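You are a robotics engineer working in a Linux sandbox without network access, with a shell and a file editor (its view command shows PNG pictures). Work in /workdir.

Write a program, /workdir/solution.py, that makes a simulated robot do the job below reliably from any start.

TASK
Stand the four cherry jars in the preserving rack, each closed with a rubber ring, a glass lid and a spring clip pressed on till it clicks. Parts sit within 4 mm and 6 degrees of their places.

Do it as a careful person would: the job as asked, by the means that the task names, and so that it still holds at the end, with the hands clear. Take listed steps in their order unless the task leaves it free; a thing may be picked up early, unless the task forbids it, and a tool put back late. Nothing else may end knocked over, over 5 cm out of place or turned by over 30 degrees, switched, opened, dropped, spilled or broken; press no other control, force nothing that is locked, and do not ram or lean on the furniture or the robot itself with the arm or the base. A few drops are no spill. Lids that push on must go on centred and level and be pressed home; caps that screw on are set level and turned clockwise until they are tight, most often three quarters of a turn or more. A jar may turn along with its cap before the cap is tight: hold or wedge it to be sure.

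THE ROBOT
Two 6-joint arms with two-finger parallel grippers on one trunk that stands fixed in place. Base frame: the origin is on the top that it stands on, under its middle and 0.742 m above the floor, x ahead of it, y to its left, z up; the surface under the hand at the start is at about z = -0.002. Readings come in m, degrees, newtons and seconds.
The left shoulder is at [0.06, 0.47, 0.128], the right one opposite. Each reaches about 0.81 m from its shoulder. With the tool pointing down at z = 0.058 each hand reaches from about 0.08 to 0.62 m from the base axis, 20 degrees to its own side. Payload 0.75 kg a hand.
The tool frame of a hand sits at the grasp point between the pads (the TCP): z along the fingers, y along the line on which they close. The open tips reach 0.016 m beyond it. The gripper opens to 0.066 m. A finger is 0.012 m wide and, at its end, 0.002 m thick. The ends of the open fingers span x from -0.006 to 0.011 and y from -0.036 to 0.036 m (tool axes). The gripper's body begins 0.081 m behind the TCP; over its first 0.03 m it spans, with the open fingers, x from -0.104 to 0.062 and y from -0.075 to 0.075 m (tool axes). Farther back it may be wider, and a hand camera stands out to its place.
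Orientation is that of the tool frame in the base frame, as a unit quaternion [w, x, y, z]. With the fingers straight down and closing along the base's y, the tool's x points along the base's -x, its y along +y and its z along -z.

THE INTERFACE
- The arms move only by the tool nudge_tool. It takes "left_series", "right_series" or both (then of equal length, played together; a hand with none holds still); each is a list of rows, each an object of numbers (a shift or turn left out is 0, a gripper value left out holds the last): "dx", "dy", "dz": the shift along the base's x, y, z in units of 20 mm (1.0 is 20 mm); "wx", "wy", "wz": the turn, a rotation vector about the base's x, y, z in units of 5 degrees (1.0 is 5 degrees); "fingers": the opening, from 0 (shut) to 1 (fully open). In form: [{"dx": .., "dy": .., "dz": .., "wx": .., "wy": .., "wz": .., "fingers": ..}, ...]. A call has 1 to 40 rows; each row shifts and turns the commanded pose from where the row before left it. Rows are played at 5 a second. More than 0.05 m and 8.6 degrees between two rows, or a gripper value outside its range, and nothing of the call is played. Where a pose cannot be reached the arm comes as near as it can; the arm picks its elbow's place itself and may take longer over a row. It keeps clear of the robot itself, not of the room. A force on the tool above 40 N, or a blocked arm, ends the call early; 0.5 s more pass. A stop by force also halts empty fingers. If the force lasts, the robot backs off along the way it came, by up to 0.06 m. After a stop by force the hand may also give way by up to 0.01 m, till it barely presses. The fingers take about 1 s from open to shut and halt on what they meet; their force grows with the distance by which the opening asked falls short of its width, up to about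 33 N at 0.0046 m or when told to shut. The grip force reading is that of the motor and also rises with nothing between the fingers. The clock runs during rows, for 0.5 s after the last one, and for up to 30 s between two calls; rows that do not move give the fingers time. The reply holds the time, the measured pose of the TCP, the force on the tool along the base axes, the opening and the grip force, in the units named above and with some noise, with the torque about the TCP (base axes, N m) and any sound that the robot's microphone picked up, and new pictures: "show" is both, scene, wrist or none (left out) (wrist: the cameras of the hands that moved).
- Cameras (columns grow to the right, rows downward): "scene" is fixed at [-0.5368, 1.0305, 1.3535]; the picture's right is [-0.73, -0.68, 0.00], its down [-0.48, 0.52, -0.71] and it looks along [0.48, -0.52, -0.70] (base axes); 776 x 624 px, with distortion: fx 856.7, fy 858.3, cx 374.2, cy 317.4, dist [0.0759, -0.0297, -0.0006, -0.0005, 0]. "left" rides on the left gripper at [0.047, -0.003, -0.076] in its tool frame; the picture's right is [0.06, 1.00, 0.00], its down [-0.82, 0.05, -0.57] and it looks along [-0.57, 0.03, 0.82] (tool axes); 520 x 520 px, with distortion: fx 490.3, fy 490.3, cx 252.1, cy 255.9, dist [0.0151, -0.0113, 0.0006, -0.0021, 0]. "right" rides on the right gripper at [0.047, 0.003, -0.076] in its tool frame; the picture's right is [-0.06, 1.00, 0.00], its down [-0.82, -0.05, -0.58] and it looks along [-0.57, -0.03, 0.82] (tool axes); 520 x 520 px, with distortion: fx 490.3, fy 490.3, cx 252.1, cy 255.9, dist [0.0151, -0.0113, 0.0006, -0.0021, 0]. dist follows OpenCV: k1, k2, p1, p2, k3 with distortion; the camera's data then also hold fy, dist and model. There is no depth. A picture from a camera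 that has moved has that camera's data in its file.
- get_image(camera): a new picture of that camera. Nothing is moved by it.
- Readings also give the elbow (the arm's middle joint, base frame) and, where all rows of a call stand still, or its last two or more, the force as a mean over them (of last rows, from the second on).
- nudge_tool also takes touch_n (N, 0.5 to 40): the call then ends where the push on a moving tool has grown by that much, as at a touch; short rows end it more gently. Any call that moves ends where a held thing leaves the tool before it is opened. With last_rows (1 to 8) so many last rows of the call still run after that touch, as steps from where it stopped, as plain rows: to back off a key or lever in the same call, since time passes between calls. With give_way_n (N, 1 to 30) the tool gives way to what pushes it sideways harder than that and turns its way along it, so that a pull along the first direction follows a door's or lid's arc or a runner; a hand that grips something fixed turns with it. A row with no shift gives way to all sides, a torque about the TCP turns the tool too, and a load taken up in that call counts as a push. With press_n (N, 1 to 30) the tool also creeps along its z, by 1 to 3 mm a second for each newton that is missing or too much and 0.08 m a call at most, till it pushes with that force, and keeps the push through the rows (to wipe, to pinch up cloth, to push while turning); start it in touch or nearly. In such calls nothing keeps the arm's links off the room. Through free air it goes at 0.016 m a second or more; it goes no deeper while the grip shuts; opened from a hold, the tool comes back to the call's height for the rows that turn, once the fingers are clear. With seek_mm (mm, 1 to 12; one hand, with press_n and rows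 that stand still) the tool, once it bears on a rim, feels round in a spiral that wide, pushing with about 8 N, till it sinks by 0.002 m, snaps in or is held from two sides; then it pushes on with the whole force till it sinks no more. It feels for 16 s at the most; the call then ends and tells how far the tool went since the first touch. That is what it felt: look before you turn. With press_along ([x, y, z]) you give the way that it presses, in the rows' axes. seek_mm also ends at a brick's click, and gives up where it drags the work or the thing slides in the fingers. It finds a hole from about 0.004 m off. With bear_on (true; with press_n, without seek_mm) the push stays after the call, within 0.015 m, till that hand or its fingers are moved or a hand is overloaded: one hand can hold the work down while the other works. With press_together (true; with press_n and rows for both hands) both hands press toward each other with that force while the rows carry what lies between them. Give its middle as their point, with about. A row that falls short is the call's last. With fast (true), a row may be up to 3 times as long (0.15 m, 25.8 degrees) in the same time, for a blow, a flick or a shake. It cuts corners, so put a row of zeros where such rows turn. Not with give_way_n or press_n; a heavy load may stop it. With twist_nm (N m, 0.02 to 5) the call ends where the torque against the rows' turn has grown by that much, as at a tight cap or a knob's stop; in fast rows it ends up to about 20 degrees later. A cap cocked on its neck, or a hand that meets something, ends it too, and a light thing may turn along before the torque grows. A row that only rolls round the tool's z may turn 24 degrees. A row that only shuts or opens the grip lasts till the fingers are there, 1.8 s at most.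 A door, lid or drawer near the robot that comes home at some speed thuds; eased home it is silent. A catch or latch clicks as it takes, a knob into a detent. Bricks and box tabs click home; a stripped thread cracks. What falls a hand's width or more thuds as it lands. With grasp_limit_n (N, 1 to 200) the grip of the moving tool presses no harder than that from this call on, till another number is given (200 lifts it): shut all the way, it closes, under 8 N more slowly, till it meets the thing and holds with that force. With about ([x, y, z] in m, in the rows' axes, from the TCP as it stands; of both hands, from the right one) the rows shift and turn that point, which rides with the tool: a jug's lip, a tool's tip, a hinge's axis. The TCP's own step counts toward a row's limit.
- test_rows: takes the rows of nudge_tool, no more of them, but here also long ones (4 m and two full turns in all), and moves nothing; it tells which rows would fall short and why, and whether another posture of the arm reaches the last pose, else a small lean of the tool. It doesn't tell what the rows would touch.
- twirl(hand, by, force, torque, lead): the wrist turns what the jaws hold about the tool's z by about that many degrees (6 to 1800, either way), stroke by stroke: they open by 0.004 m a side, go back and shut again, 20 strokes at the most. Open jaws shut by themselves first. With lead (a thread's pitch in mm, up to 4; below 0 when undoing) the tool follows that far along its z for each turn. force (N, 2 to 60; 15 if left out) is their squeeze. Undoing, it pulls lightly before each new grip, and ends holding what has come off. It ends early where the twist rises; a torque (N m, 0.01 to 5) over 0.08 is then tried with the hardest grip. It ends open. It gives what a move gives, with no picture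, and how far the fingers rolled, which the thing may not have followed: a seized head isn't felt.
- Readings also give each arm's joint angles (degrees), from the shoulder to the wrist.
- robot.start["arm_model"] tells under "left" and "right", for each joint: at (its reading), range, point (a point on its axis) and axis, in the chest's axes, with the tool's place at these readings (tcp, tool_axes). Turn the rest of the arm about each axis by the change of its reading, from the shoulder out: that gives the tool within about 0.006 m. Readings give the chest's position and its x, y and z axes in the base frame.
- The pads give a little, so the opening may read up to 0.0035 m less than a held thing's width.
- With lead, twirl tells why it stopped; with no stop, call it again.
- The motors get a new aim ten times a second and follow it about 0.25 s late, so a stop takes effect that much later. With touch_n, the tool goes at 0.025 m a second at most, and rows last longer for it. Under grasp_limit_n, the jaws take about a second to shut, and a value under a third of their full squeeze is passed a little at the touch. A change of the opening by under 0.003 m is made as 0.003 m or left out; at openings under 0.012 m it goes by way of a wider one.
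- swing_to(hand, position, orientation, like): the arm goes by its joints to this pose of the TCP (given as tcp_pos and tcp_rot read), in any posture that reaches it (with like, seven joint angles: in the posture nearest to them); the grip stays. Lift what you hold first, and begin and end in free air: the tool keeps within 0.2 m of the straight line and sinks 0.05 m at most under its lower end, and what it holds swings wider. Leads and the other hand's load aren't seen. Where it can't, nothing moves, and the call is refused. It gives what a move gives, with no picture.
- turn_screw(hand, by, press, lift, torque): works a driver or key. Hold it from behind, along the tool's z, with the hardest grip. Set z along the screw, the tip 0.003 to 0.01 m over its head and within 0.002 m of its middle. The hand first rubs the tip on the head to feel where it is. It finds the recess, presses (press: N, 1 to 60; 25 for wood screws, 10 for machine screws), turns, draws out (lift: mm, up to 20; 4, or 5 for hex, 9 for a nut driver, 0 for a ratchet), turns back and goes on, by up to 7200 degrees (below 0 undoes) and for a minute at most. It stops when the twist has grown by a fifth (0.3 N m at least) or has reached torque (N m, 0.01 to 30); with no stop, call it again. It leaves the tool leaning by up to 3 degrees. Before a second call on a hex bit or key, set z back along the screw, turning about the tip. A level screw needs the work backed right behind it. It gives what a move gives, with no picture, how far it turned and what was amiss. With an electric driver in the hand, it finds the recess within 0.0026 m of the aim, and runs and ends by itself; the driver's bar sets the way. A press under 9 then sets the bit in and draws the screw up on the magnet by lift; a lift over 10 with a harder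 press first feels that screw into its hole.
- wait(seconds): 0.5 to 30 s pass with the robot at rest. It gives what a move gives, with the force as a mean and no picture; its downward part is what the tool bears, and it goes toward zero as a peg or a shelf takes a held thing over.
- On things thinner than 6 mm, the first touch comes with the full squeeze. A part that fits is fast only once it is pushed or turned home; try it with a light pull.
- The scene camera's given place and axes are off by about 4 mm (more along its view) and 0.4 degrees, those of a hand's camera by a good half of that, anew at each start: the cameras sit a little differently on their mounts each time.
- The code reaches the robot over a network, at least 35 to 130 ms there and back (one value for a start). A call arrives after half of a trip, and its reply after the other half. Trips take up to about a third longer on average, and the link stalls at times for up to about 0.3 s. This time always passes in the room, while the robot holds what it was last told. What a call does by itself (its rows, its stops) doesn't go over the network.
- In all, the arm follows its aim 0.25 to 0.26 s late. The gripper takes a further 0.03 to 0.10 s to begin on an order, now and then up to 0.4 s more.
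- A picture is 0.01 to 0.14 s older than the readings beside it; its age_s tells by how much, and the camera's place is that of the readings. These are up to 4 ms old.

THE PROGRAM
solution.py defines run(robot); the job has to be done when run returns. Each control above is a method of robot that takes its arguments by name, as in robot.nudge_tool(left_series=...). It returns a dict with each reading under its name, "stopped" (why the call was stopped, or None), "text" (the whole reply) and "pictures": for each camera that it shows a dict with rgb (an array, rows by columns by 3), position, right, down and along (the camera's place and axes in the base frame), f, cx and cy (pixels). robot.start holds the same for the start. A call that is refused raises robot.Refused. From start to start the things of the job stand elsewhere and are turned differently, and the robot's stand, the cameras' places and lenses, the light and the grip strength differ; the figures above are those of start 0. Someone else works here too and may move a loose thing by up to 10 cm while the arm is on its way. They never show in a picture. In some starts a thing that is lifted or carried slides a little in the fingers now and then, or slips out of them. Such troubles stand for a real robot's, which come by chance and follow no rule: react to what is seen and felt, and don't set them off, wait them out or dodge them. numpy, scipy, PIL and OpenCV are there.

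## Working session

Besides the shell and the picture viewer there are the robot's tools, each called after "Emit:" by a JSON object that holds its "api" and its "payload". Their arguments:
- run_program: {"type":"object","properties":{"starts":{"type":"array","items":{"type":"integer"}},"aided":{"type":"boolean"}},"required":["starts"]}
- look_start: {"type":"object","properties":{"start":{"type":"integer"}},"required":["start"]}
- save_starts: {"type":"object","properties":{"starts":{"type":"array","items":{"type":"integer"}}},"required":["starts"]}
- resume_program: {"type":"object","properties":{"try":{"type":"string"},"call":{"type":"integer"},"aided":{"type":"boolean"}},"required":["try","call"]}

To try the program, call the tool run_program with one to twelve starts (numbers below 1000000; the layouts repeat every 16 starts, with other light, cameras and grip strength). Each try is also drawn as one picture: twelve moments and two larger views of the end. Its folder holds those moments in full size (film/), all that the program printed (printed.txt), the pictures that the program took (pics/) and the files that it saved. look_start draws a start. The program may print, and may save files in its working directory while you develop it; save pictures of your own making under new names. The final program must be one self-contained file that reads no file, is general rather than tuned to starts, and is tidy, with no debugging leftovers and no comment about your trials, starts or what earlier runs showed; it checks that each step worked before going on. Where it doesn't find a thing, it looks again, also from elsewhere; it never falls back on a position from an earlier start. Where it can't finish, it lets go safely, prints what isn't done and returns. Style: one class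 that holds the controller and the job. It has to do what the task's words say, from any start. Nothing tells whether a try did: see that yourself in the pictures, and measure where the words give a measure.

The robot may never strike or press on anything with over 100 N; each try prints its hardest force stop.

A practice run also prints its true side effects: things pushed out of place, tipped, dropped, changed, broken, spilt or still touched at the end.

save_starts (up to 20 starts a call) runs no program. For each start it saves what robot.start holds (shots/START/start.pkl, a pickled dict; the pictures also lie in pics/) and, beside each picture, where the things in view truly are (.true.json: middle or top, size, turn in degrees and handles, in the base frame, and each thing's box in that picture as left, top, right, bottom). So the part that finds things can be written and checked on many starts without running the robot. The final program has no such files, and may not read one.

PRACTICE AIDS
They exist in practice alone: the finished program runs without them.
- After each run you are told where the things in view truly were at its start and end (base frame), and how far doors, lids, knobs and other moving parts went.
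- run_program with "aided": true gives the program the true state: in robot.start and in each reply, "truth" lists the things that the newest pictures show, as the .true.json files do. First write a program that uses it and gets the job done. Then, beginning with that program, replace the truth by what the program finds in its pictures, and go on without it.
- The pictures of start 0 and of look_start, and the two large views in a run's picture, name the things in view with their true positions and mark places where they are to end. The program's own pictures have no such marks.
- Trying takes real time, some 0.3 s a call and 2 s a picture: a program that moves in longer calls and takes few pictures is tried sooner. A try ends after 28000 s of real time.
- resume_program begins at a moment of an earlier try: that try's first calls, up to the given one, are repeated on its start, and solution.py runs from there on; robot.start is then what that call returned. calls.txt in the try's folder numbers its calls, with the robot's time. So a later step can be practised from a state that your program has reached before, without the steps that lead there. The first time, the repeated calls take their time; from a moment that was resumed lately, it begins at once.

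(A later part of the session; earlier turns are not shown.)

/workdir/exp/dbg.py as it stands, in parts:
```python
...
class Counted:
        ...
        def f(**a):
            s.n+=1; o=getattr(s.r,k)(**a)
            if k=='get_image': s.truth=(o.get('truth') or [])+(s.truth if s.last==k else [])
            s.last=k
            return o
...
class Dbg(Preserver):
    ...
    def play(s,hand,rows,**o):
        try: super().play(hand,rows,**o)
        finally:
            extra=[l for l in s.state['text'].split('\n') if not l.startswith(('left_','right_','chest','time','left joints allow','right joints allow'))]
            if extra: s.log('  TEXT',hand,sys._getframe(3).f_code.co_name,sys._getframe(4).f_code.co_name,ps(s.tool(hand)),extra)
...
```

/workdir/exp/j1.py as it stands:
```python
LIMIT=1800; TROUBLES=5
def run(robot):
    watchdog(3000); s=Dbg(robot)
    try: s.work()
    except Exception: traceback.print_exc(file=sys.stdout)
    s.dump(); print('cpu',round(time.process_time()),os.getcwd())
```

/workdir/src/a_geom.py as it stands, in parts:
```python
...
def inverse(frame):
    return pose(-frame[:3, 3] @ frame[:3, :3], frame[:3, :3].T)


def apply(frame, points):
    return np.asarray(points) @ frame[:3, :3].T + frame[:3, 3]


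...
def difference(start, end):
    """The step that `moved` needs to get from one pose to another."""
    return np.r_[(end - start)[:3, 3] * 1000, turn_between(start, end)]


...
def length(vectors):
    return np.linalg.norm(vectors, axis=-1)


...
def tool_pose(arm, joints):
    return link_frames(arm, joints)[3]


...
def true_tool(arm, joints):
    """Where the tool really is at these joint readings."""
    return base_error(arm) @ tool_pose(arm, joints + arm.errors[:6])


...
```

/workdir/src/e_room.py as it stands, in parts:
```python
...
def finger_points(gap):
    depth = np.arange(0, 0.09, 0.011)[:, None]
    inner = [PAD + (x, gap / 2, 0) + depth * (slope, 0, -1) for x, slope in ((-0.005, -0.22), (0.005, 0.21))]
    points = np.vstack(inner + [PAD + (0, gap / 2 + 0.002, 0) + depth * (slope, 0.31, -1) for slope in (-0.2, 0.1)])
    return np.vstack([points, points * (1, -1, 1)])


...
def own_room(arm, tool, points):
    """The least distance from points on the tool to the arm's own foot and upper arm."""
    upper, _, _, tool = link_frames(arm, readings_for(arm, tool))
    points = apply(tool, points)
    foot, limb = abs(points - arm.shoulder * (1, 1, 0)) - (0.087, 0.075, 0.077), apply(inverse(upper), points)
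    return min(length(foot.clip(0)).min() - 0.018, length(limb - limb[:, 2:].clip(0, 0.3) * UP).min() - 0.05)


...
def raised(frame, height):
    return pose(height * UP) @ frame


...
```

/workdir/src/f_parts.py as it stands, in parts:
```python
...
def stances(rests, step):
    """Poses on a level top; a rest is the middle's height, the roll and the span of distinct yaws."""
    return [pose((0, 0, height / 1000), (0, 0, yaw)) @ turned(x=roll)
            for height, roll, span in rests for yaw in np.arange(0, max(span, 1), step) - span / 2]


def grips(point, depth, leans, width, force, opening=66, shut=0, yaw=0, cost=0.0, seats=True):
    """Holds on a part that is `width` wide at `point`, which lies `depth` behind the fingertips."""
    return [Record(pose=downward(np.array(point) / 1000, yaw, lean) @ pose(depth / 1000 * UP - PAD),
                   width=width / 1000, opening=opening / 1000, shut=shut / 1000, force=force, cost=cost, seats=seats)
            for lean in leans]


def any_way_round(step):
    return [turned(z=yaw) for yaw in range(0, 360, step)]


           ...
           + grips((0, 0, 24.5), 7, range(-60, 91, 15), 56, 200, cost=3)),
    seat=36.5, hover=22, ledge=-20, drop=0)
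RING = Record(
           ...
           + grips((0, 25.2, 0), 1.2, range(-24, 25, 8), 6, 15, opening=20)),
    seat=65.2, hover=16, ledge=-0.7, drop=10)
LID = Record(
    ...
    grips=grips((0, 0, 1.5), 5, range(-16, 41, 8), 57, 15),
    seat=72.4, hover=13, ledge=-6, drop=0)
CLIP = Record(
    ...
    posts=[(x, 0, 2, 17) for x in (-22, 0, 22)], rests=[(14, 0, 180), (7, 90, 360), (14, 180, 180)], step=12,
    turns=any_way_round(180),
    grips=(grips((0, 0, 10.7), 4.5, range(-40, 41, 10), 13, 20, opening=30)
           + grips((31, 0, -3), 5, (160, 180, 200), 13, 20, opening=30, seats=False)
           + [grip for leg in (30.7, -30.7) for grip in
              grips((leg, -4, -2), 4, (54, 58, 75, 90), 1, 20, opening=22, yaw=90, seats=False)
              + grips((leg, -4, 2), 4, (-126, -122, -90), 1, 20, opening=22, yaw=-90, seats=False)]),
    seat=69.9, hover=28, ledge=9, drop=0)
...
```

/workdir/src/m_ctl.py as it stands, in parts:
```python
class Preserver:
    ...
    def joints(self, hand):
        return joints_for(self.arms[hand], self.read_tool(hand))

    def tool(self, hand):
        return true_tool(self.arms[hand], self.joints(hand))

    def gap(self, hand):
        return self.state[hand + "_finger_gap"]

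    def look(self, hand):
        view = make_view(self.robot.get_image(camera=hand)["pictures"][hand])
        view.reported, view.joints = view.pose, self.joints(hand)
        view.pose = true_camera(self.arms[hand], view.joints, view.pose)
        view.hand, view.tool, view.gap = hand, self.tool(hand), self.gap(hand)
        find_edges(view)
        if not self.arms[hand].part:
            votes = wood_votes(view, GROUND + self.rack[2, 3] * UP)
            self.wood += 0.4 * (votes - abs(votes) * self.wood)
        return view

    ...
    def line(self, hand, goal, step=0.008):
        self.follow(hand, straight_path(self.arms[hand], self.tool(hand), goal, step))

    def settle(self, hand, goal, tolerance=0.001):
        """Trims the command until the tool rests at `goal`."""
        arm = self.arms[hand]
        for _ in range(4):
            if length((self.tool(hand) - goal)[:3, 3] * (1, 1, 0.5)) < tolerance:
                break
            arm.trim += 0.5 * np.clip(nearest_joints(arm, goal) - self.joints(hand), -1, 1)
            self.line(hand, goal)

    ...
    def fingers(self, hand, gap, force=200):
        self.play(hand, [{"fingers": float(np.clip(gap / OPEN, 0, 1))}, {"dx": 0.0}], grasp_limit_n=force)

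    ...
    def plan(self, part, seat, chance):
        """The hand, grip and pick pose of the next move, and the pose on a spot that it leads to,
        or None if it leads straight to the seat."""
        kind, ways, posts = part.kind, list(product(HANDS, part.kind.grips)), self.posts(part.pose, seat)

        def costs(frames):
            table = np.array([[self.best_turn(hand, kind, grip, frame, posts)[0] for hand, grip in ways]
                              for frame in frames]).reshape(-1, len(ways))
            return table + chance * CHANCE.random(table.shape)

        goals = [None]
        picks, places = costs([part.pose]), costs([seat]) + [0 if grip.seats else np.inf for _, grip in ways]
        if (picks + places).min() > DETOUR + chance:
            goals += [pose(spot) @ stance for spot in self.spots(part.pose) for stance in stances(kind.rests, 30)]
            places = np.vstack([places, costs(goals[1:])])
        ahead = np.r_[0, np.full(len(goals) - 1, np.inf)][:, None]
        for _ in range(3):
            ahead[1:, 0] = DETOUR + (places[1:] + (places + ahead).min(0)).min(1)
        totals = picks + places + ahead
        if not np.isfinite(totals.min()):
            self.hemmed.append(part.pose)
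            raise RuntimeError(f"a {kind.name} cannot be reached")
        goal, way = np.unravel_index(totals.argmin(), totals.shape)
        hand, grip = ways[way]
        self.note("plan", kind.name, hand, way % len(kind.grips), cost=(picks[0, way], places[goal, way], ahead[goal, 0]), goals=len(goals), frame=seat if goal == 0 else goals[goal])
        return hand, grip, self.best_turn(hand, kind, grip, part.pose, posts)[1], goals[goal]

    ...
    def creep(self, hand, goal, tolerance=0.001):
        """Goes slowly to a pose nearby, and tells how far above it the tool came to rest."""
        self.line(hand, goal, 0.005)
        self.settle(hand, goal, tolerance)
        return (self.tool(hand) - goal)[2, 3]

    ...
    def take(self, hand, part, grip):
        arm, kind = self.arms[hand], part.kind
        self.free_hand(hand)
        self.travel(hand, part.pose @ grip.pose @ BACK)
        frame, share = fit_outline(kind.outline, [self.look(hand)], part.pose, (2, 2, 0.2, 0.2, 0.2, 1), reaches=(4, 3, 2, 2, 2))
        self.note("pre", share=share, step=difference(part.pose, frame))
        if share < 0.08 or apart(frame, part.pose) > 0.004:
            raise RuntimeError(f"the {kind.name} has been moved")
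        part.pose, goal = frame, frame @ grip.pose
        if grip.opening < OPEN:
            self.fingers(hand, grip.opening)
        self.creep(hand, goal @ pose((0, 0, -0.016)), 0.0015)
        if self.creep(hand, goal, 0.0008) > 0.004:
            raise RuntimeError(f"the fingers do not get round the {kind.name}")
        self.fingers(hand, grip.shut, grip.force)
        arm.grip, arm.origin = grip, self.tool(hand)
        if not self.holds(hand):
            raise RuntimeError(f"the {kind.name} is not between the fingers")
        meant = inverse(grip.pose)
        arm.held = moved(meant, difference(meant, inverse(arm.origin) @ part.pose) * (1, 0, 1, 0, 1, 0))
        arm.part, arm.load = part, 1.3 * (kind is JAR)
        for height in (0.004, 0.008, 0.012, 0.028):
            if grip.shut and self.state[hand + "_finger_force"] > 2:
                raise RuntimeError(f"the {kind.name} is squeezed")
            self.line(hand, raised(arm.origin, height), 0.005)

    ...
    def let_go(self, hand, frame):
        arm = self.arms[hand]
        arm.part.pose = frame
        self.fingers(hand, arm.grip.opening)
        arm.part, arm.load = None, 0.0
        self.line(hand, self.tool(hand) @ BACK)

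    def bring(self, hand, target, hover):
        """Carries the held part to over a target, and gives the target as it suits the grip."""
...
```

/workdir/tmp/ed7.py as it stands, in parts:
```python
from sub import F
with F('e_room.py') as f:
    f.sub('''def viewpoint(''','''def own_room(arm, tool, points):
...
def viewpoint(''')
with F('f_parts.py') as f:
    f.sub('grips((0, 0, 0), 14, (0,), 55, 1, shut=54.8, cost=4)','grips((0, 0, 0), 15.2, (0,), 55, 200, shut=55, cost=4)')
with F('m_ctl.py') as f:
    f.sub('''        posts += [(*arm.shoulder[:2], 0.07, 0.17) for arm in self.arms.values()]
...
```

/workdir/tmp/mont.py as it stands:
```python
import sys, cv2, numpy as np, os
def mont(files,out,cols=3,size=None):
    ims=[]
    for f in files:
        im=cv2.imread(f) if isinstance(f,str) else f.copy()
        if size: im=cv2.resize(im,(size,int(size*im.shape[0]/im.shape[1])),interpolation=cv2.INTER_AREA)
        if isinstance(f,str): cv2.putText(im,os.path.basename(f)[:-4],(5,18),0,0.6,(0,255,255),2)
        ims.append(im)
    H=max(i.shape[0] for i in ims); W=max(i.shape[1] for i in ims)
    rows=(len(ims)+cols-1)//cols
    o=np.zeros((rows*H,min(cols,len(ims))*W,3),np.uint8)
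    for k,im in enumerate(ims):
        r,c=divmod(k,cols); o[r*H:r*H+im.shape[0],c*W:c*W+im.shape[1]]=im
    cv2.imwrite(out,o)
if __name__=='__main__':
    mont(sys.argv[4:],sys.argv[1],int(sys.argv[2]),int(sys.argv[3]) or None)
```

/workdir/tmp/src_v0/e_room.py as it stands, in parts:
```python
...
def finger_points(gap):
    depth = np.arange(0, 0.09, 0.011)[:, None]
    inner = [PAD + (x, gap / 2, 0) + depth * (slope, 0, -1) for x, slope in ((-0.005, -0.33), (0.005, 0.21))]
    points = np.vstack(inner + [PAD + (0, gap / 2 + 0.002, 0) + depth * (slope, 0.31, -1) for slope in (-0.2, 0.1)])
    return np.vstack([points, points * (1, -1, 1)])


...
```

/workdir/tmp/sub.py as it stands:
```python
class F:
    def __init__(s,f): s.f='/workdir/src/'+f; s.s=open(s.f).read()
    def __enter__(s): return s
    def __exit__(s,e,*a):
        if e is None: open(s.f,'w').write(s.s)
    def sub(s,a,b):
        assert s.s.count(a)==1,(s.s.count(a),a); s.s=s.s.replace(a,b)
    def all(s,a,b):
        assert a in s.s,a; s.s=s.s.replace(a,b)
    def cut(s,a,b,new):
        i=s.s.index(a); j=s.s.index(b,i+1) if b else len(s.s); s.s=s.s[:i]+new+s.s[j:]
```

```bash
cd /workdir/tmp && sed -i "s/'left joints allow','right joints allow'/'left joints allow','right joints allow','stops so far'/" ../exp/dbg.py && sed -i 's/rack share\\|/rack share\\|stops so far: [0-9]*, the hardest at [0-9]* N.]\\|/' ../lg && cat > f1.py <<'EOF'
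from lib import *
run,a,b=sys.argv[1],int(sys.argv[2]),int(sys.argv[3])
arms,_=pickle.load(open(f'../runs/{run}/cal.pkl','rb'))
for p in pickle.load(open(f'../runs/{run}/plays.pkl','rb')):
    if a<=p.call<=b:
        A=arms[p.hand]; print(p.call,p.tag[:12],'err',difference(true_tool(A,p.wanted),true_tool(A,p.joints))[:3].round(1),'cmd',difference(tool_pose(A,p.joints),tool_pose(A,p.command))[:3].round(1),'F',p.force,'dq',(p.command-p.joints).round(1),'q',p.joints.round())
EOF
python3 f1.py 023_start9 283 301;  python3 f1.py 023_start1 190 195; cd ..; W=200 ./lg 023_start0 430 480;  W=200 ./lg 023_start0 540 565; W=200 ./lg 023_start0 715 810
```

```text
283 follow/line/ err [ 0.8 -1.2  1. ] cmd [-1.4 -0.1 -1.9] F [0.5, 0.6, 1.6] dq [ 0.2  0.4  0.3 -0.1 -0.2  0.6] q [ 19.  -4. 143. -23.  71. -26.]
284 follow/line/ err [ 3.  -0.   3.6] cmd [-3.8 -1.3 -4.5] F [0.1, 6.3, 18.9] dq [-0.   0.8  0.8 -0.1 -0.9  0.3] q [ 18.  -2. 145. -24.  68. -25.]
285 follow/line/ err [ 2.7 -0.   3.3] cmd [-5.4  0.1 -6.2] F [2.8, 5.2, 24.4] dq [ 0.1  1.   0.9  0.3 -1.1 -0.1] q [ 18.  -2. 145. -24.  68. -24.]
286 follow/line/ err [ 2.7 -0.1  3.2] cmd [-7.  -0.5 -7.8] F [3.2, 7.2, 32.1] dq [-0.3  1.3  1.1  0.5 -1.4 -0.7] q [ 18.  -2. 145. -24.  68. -24.]
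289 follow/line/ err [ 0.3 -0.5  1.3] cmd [3.8 2.5 4.4] F [0.0, -1.2, -1.8] dq [ 0.3 -1.  -0.6  0.1  0.3 -0.1] q [ 21.  -6. 139. -21.  77. -25.]
292 follow/trave err [-1.   0.4  0.6] cmd [ 4.  -0.3  5.8] F [0.2, 0.6, -3.2] dq [-0.3 -1.1 -0.8 -0.1  0.1  0.2] q [ 11. -17. 134. -13.  87.  27.]
294 follow/trave err [ 0.3 -1.9  0.4] cmd [ 3.2 -0.9  2.2] F [-1.4, 1.5, -1.3] dq [ 0.2  0.  -0.6  0.3  0.1  0. ] q [-43. -17. 134.  11.  86. -28.]
296 follow/trave err [ 0.1  0.9 -0.2] cmd [-0.4 -1.3 -0.7] F [1.0, 0.2, 1.5] dq [-0.   0.2  0.1 -0.3 -0.   0.1] q [ 21.  -4. 139. -21.  77. -26.]
299 follow/line/ err [ 0.1  0.3 -0.9] cmd [-0.7 -1.6  0.1] F [1.5, 0.4, 1.2] dq [-0.5  0.1 -0.   0.   0.2 -0.3] q [ 19.  -2. 143. -23.  71. -25.]
300 follow/line/ err [2.8 1.  3.9] cmd [-3.7 -2.4 -4.7] F [0.0, 8.4, 29.6] dq [-1.   0.8  0.5  0.3 -0.9 -1.1] q [ 18.  -1. 145. -25.  69. -24.]
190 follow/line/ err [-1.1 -0.2  1.1] cmd [ 2.2  1.1 -1.1] F [0.0, -0.5, 1.6] dq [ 0.3 -0.   0.3  0.4 -0.5  0.2] q [-69.  17. 115.  14.  84.  13.]
191 follow/line/ err [-0.6 -2.6  4.6] cmd [ 1.7  3.7 -4.7] F [-1.8, -6.9, 21.7] dq [ 0.5  0.3  0.8  0.3 -1.2  0.7] q [-69.  17. 117.  15.  81.  13.]
192 follow/line/ err [-0.6 -2.1  4.4] cmd [ 1.9  4.7 -6.7] F [-2.1, -8.3, 25.3] dq [ 0.7  0.8  0.8  0.2 -1.1  0.8] q [-69.  17. 118.  15.  81.  13.]
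193 follow/line/ err [-0.6 -2.   4.3] cmd [ 1.9  5.7 -8.9] F [-3.1, -7.1, 29.3] dq [ 0.9  1.2  0.8  0.1 -1.2  1.1] q [-69.  17. 118.  15.  81.  13.]
194 follow/line/ err [-0.5 -1.9  4.3] cmd [  1.5   6.6 -11.1] F [-3.4, -5.6, 33.3] dq [ 1.   1.6  0.9 -0.1 -1.4  1.3] q [-69.  17. 118.  15.  81.  13.]
 435 c211 v73 sits lid s0.31 sc0.16 off=[0.6 -0.4 0.1] (430.8 29.6 78.7 t0.1 y105) TRUE d[1.8 3.6 -0.3] t0 y67
 447 c216 v75 sits lid s0.40 sc0.23 off=[0.6 -0.4 0.4] (430.7 29.3 78.7 t0.4 y104) TRUE d[1.7 3.3 -0.3] t0 y67
 457 c220 v77 locate clip sc0.40 (183.6 213.2 10.9 t90.5 y-12) TRUE d[0.6 1.2 -0.1] t90 y-13
 457 c220 v77 plan clip left 19 cost=[3.2 2.6 12.2] goals=193 (244.0 252.0 20.7 t0.0 y-30) 
 467 c222 v78 pre s0.73 step=[0.4 0.4 0 0 0 0.1] 
 471 c224 v78 creep take 1 [-0.4 -0.5 -0.6] F [-0.2 -0.9 0.4]
 475 c229 v78 creep take 5 [0.2 -2.4 4.4] F [-2.7 -8.9 30.6]
 475 c229 v78 TROUBLE the fingers do not get round the clip 
 476 c230 v78 TEXT left recover attempt (215.8 198.8 33.5 t142.2 y86) ['stops so far: 1, the hardest at 45 N', 'stopped in row 1 (left hand): the force on the tool passed its limit at 45 N (the readin
 476 c230 v78 TROUBLE stopped in row 1 (left hand): the force on the tool passed its limit at 45 N (the readings are from after the stop)
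 551 c261 v86 pre s0.77 step=[-0.2 0 0 0 0 0] 
 557 c265 v86 creep take 3 [0.8 0.4 -1.2] F [1.2 2.1 -0.5]
 561 c270 v86 creep take 5 [0.3 -2.0 1.6] F [1.1 -1.4 21.1]
 563 c271 v86 TEXT left take advance (108.0 217.2 17.7 t143.2 y-31) ['stops so far: 2, the hardest at 45 N', 'stopped in row 2 (left hand): the force on the tool passed its limit at 43 N (the readings
 563 c271 v86 TROUBLE stopped in row 2 (left hand): the force on the tool passed its limit at 43 N (the readings are from after the stop)
 722 c351 v102 locate clip sc0.42 (183.4 217.7 10.8 t89.3 y164) TRUE d[0.4 1.7 -0.2] t90 y-17
 722 c351 v102 plan clip left 19 cost=[3.1 2.6 12.2] goals=193 (248.0 256.0 20.7 t0.0 y-60) 
 733 c353 v103 pre s0.70 step=[0.1 0.1 0 0 0 0.1] 
 736 c355 v103 creep take 1 [-1.0 -0.3 0.7] F [-0.6 -0.2 0.4]
 740 c360 v103 creep take 5 [0.4 -1.6 3.8] F [-4.8 -5.1 25.8]
 742 c361 v103 TEXT left take tumble (210.6 204.0 28.1 t143.0 y81) ['stops so far: 3, the hardest at 45 N', 'stopped in row 1 (left hand): the force on the tool passed its limit at 40 N (the readings 
 742 c361 v103 TROUBLE stopped in row 1 (left hand): the force on the tool passed its limit at 40 N (the readings are from after the stop)
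 755 c369 v105 locate clip sc0.36 (180.9 217.8 10.8 t90.6 y170) TRUE d[0.9 0.8 -0.2] t90 y-11
 755 c369 v105 plan clip left 19 cost=[3.8 2.8 12.9] goals=193 (236.0 260.0 20.7 t0.0 y60) 
 767 c371 v106 pre s0.78 step=[-0.2 0.5 0 0 0 -0.2] 
 770 c373 v106 creep take 1 [-0.1 -1.0 0.1] F [0 -1.1 0.5]
 774 c378 v106 creep take 5 [0.2 -2.2 4.4] F [-5.8 -6.3 35.4]
 774 c378 v106 TROUBLE the fingers do not get round the clip 
 787 c385 v108 locate clip sc0.40 (182.0 221.2 10.5 t89.6 y-14) TRUE d[1.0 1.2 -0.5] t90 y-14
 787 c385 v108 plan clip left 19 cost=[3.6 2.7 12.5] goals=193 (240.0 264.0 20.7 t0.0 y-60) 
 798 c387 v109 pre s0.75 step=[0 0.3 0 0 0 0.1] 
 801 c389 v109 creep take 1 [-0.5 -0.3 -0.9] F [0.3 -0.5 1.7]
 806 c394 v109 creep take 5 [-0.1 -1.7 4.9] F [-8.8 -2.0 34.0]
 806 c394 v109 TROUBLE the fingers do not get round the clip 
```

```bash
cd /workdir/tmp && cat > f2.py <<'EOF'
from lib import *
for run in sys.argv[1:]:
    P=pickle.load(open(f'../runs/{run}/plays.pkl','rb'))
    F=np.array([length(p.force) for p in P if 'travel' in p.tag]); print(run,len(F),np.percentile(F,[50,90,97,100]).round(1))
EOF
python3 f2.py 023_start0 023_start1 023_start5 023_start9 020_start7 020_start1; cd ..; grep -h "creep \(put_on\|set_down\)" runs/023_start*/log.txt | awk '{$1="";$2="";$3="";$4="";print}' | paste - - | cut -c1-160 | head -40; grep -h "held ring\|sits ring" runs/023_start*/log.txt | cut -c1-190
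```

```text
023_start0 110 [3.  5.6 6.8 7.7]
023_start1 112 [2.7 5.8 7.5 9.3]
023_start5 111 [3.1 5.7 6.6 7.7]
023_start9 101 [2.9 5.  5.9 7.1]
020_start7 165 [2.7 5.1 6.  7.3]
020_start1 208 [2.7 4.7 6.8 7.5]
    put_on 1 [0.7 0.2 -0.8] F [0.8 0.1 -1.4]	    put_on 1 [0.7 -0.4 0.3] F [1.4 -1.0 -0.2]
    set_down 3 [0.2 -0.7 0.5] F [0.8 2.3 -2.1]	    put_on 2 [-0.3 -0.3 0.4] F [-4.3 5.2 -1.6]
    put_on 2 [-0.5 -0.5 1.7] F [-4.8 4.6 -1.3]	    put_on 1 [-0.8 -0.2 0.3] F [0.9 0.6 0.2]
    put_on 1 [-0.7 0 -0.5] F [0.7 -0.4 2.9]	    set_down 2 [-0.6 0.5 -0.9] F [-0.5 2.8 1.2]
    set_down 2 [0.4 -0.2 0] F [-0.4 0 -1.3]	    put_on 4 [-0.3 0.3 1.1] F [-4.6 3.6 -1.1]
    put_on 1 [-0.2 0.6 1.1] F [1.1 -0.7 0.9]	    put_on 2 [-0.3 0.8 0.3] F [-2.5 5.2 -1.5]
    put_on 1 [-0.1 0.7 0.3] F [0.4 1.4 -1.3]	    put_on 2 [0.5 0 -1.2] F [4.1 6.9 0.2]
    put_on 1 [0.7 0.4 -0.2] F [5.2 7.6 0.2]	    put_on 2 [0.3 0.5 -1.3] F [4.6 5.5 0.8]
    put_on 1 [-0.1 0.7 -0.2] F [1.6 1.3 5.0]	    set_down 1 [0.3 0.6 -0.4] F [-0.3 -0.2 1.4]
    set_down 1 [-0.7 0.5 0.1] F [-0.6 -0.5 2.7]	    put_on 4 [0.2 0.4 1.4] F [-0.6 -1.1 -1.8]
    put_on 2 [0.4 0.7 1.6] F [0.2 1.5 1.1]	    set_down 2 [-0.5 0.1 0.3] F [-4.4 1.2 1.2]
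    set_down 2 [-0.9 0.1 -0.3] F [-3.6 0.1 1.5]	    put_on 5 [-0.2 -0.1 -0.2] F [5.0 -8.0 -2.7]
    put_on 1 [-0.3 -0.4 0.1] F [2.7 -3.3 2.4]	    put_on 3 [-0.9 -0.1 0.4] F [-3.4 -4.1 0.6]
    put_on 1 [-0.6 0.3 0.4] F [1.8 1.3 0.9]	    put_on 4 [-0.4 -0.1 -0.1] F [-3.4 -4.3 -2.1]
    put_on 1 [-0.3 -0.3 1.6] F [0.8 0.6 1.5]	    set_down 2 [-0.1 -0.9 0.3] F [0.2 -0.5 1.5]
    put_on 5 [-0.1 -1.2 0.9] F [-4.4 6.3 -2.1]	    put_on 2 [0.9 -0.5 0.4] F [4.8 -8.0 0]
    set_down 2 [-0.8 0.4 0.1] F [-2.7 0.2 5.6]	    set_down 3 [-0.4 0.1 0.7] F [-1.9 -0.5 -2.2]
    set_down 4 [-0.1 0.5 0.4] F [0.3 -0.1 -2.9]	    set_down 4 [-0.3 0.1 0.5] F [0 -0.2 0.3]
    set_down 3 [0.2 -0.9 0] F [0.3 -0.2 -1.1]	    put_on 1 [0.3 -0.9 0.1] F [0.3 -0.6 -0.2]
    put_on 2 [1.1 -0.3 -0.5] F [4.2 -7.1 -0.6]	    put_on 2 [-1.0 -0.1 -0.5] F [-3.5 -5.3 -0.7]
    put_on 2 [-0.8 -0.5 -1.2] F [3.0 4.4 3.2]	    put_on 3 [0.2 0 1.2] F [1.5 1.0 -2.3]
    put_on 3 [-0.6 0.2 -0.4] F [0.5 1.8 2.0]	    set_down 2 [0.6 -0.4 0.3] F [0.2 -1.1 1.7]
    put_on 5 [-0.2 -1.0 1.6] F [-1.0 -0.2 0.7]	    put_on 5 [-0.6 1.4 1.0] F [-1.0 1.2 -1.5]
 322 c142 v57 held ring share=0.43 step=[0.5 -0.2 5.3 -0.1 -0.3 0] before=0.07 step0=[0.5 0.1 0] frame=(269.9 -42.5 24.8 t0.3 y16) TRUE d[2.9 2.5 0.8] t0 y-85
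 363 c167 v62 held ring share=0.51 step=[0 0.1 -0.5 0.2 -0.6 0] before=0.50 step0=[0 0.1 0] frame=(430.6 30.5 99.4 t1.1 y9) TRUE d[1.6 3.5 0.4] t1 y-75
 380 c178 v64 sits ring share=0.58 score=0.37 off=[0.6 -0.4 0.8] frame=(431.4 29.0 71.5 t0.8 y104) TRUE d[2.4 3.0 0.5] t0 y-76
 392 c183 v66 sits ring share=0.62 score=0.41 off=[0.4 -0.2 0.8] frame=(431.4 29.4 71.7 t0.8 y105) TRUE d[2.4 3.4 0.7] t0 y-76
 335 c140 v57 held ring share=0.58 step=[1.0 0 2.8 -0.1 -0.7 0] before=0.21 step0=[1.1 0 0.1] frame=(377.7 -0.7 89.7 t0.4 y-81) TRUE d[-0.3 -4.7 -0.3] t1 y38
 351 c149 v59 sits ring share=0.68 score=0.48 off=[0.1 0.4 0.8] frame=(376.6 -3.0 67.3 t0.8 y87) TRUE d[-0.4 -5.0 0.3] t0 y39
 339 c145 v57 held ring share=0.48 step=[-0.3 -0.1 1.6 0.1 0.7 0] before=0.28 step0=[0 -0.1 0.6] frame=(369.1 -60.7 96.0 t0.8 y167) TRUE d[-2.9 3.3 0] t1 y58
 357 c155 v59 sits ring share=0.67 score=0.47 off=[0.1 0 0.6] frame=(370.2 -60.6 71.6 t0.6 y87) TRUE d[-3.8 4.4 0.6] t0 y58
 335 c146 v57 held ring share=0.52 step=[0.6 0 1.1 0.2 1.1 0] before=0.41 step0=[0.7 -0.1 0.6] frame=(377.7 -10.4 91.7 t0.9 y-78) TRUE d[1.7 1.6 -0.3] t1 y175
 353 c156 v59 sits ring share=0.67 score=0.47 off=[0.1 -0.2 0.8] frame=(380.0 -11.1 71.2 t0.8 y90) TRUE d[2.0 0.9 -0.8] t0 y177
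```

```bash
cd /workdir/tmp && cat > ed8.py <<'EOF'
from sub import F
with F('e_room.py') as f:
    f.sub('''    foot, limb = abs(points - arm.shoulder * (1, 1, 0)) - (0.087, 0.075, 0.077), apply(inverse(upper), points)
''','''    foot, limb = abs(points - arm.shoulder + (0.06, 0, 0.128)) - (0.147, 0.077, 0.077), apply(inverse(upper), points)
''')
    f.sub('((-0.005, -0.22), (0.005, 0.21))','((-0.005, -0.33), (0.005, 0.21))')
with F('f_parts.py') as f:
    f.sub('grips((leg, -4, -2), 4, (54, 58, 75, 90), 1, 20, opening=22,','grips((leg, -4, -3), 3.5, (66, 68, 80, 90), 2.5, 20, opening=14,')
    f.sub('(-126, -122, -90), 1, 20, opening=22,','(-126, -122, -90), 2.5, 20, opening=14,')
    f.sub('    turns=any_way_round(180),\n','    turns=any_way_round(180), lays=[(14, 0, 180), (7, 90, 360), (15.1, 11, 360)],\n')
    f.sub('seat=36.5,','lays=[(36.5, 0, 0), (27, 86, 360)], seat=36.5,')
    f.sub('seat=65.2,','lays=[(1.2, 0, 0)], seat=65.2,')
    f.sub('seat=72.4,','lays=[(6, 0, 0)], seat=72.4,')
with F('m_ctl.py') as f:
    f.sub('for stance in stances(kind.rests, 30)]','for stance in stances(kind.lays, 30)]')
    f.sub('''        """Trims the command until the tool rests at `goal`."""''','''        """Trims the command until the tool rests at `goal` or bears on something."""''')
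    f.sub('(1, 1, 0.5)) < tolerance:','(1, 1, 0.5)) < tolerance or self.pushes(hand):')
    f.sub('''    def look(self''','''    def pushes(self, hand):
        return length(np.multiply(self.state[hand + "_contact_force"], (0.6, 0.6, 1))) > 9

    def look(self''')
    f.sub('if self.creep(hand, goal, 0.0008) > 0.004:','if self.creep(hand, goal, 0.0008) > (0.002 if self.pushes(hand) else 0.004):')
    f.sub('''                arm.part, arm.load = None, 0.0
                self.fingers(hand, self.gap(hand) + 0.016)
''','''                arm.part, arm.load = None, 0.0
                self.line(hand, raised(self.tool(hand), 0.001))
                self.fingers(hand, self.gap(hand) + 0.011)
''')
EOF
python3 ed8.py; time OMP_NUM_THREADS=1 python3 p1.py 0 14 2>&1 | tail -30 | cut -c1-200; cd ..; sed -i 's/LIMIT=1800; TROUBLES=5/LIMIT=3200; TROUBLES=6/; s/watchdog(3000)/watchdog(5000)/' exp/j1.py; ./build.sh exp/j1.py
```

```text
survey jar 0.34@381,346/0 0.34@329,239/0 0.17@400,539/1 0.15@428,270/0
survey ring 0.56@278,-334/3 0.53@260,-138/2 0.50@355,-129/2 0.46@270,-236/1
survey lid 0.44@403,-276/1 0.40@447,-101/0 0.36@303,-188/0 0.31@496,-230/0
survey clip 0.31@183,214/89 0.30@159,312/179 0.29@209,513/180 0.24@275,507/87 0.11@362,-370/174 0.10@145,-565/89
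0 survey 23
   ring right 0 [ 4.9 17.  12. ] 9  355.0 -129.3   23.7   -1.5   -0.1 yaw 0.0 ->  176.0  -64.0    0.2    0.0    0.0 yaw 0.0 7.6s
   ring right 0 [ 5.  17.  12.8] 9  260.3 -138.3   24.1   -1.4   -0.7 yaw -0.0 ->  204.0   36.0    0.2    0.0    0.0 yaw 0.0 7.8s
   ring right 0 [ 5.4 17.  12. ] 9  269.8 -236.4   24.0   -0.9   -0.4 yaw -0.0 ->  160.0  -84.0    0.2    0.0    0.0 yaw 0.0 7.4s
   ring right 0 [4.9 4.1 0. ] 1  278.5 -334.2   24.8   -2.7    0.0 yaw 0.0 -> [-43. -43.] 1.0s
   clip left 12 [ 2.   2.9 14.8] 241  183.3  213.9   11.8  -12.5  -55.9 yaw -12.5 ->  240.0  248.0   22.1  -10.9   -0.0 yaw -90.0 9.1s
   clip left 23 [ 7.5  1.  29.9] 241  159.1  312.1   11.7   -0.3    0.8 yaw -80.1 ->  228.0  324.0   14.0   -0.0   57.3 yaw -180.0 9.0s
   clip left 16 [ 5.5  1.  29.9] 241  208.7  512.8   14.6   -0.4    0.0 yaw 7.9 ->  308.0  444.0   14.0   -0.0   57.3 yaw -180.0 9.2s
survey jar 0.19@320,295/1 0.12@438,543/6 0.11@439,274/1 0.10@302,579/82
survey ring 0.58@258,-292/2 0.51@259,-193/2 0.50@258,-95/2 0.48@353,-94/2
survey lid 0.36@437,-230/0 0.35@439,-87/1 0.35@321,-250/1 0.33@456,-351/10
survey clip 0.30@203,497/93 0.29@243,362/2 0.25@179,323/96 0.25@484,442/84 0.13@131,372/179 0.11@142,-565/88
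14 survey 24
   ring right 0 [ 4.9 17.  12. ] 9  353.3  -94.0   17.8   -2.2    0.1 yaw -0.0 ->  172.0    4.0   -5.5    0.0    0.0 yaw 0.0 7.0s
   ring right 0 [ 4.9 17.  12. ] 9  258.0  -94.8   18.7   -2.0   -0.2 yaw -0.0 ->  244.0   -4.0   -5.5    0.0    0.0 yaw 0.0 6.7s
   ring right 0 [ 4.9 17.  12. ] 9  258.7 -193.2   18.6   -2.3   -0.5 yaw -0.0 ->  164.0    4.0   -5.5    0.0    0.0 yaw 0.0 6.8s
   ring right 0 [ 4.9 17.  12. ] 9  258.1 -291.9   20.6   -1.5   -0.2 yaw -0.0 ->  236.0   -4.0   -5.5    0.0    0.0 yaw 0.0 6.7s
   clip left 25 [ 0.4  0.  29.9] 241  179.2  322.6    6.2  -36.1   44.2 yaw -140.5 ->  152.0  288.0    0.3  -57.3   -0.0 yaw -90.0 8.3s
   clip left 17 [ 0.9  0.8 29.9] 241  203.4  497.4    4.7  -52.8  -22.1 yaw -67.1 ->  232.0  456.0    8.3   -0.0   57.3 yaw -180.0 8.7s
real	3m40.900s
user	3m38.893s
sys	0m0.712s
```

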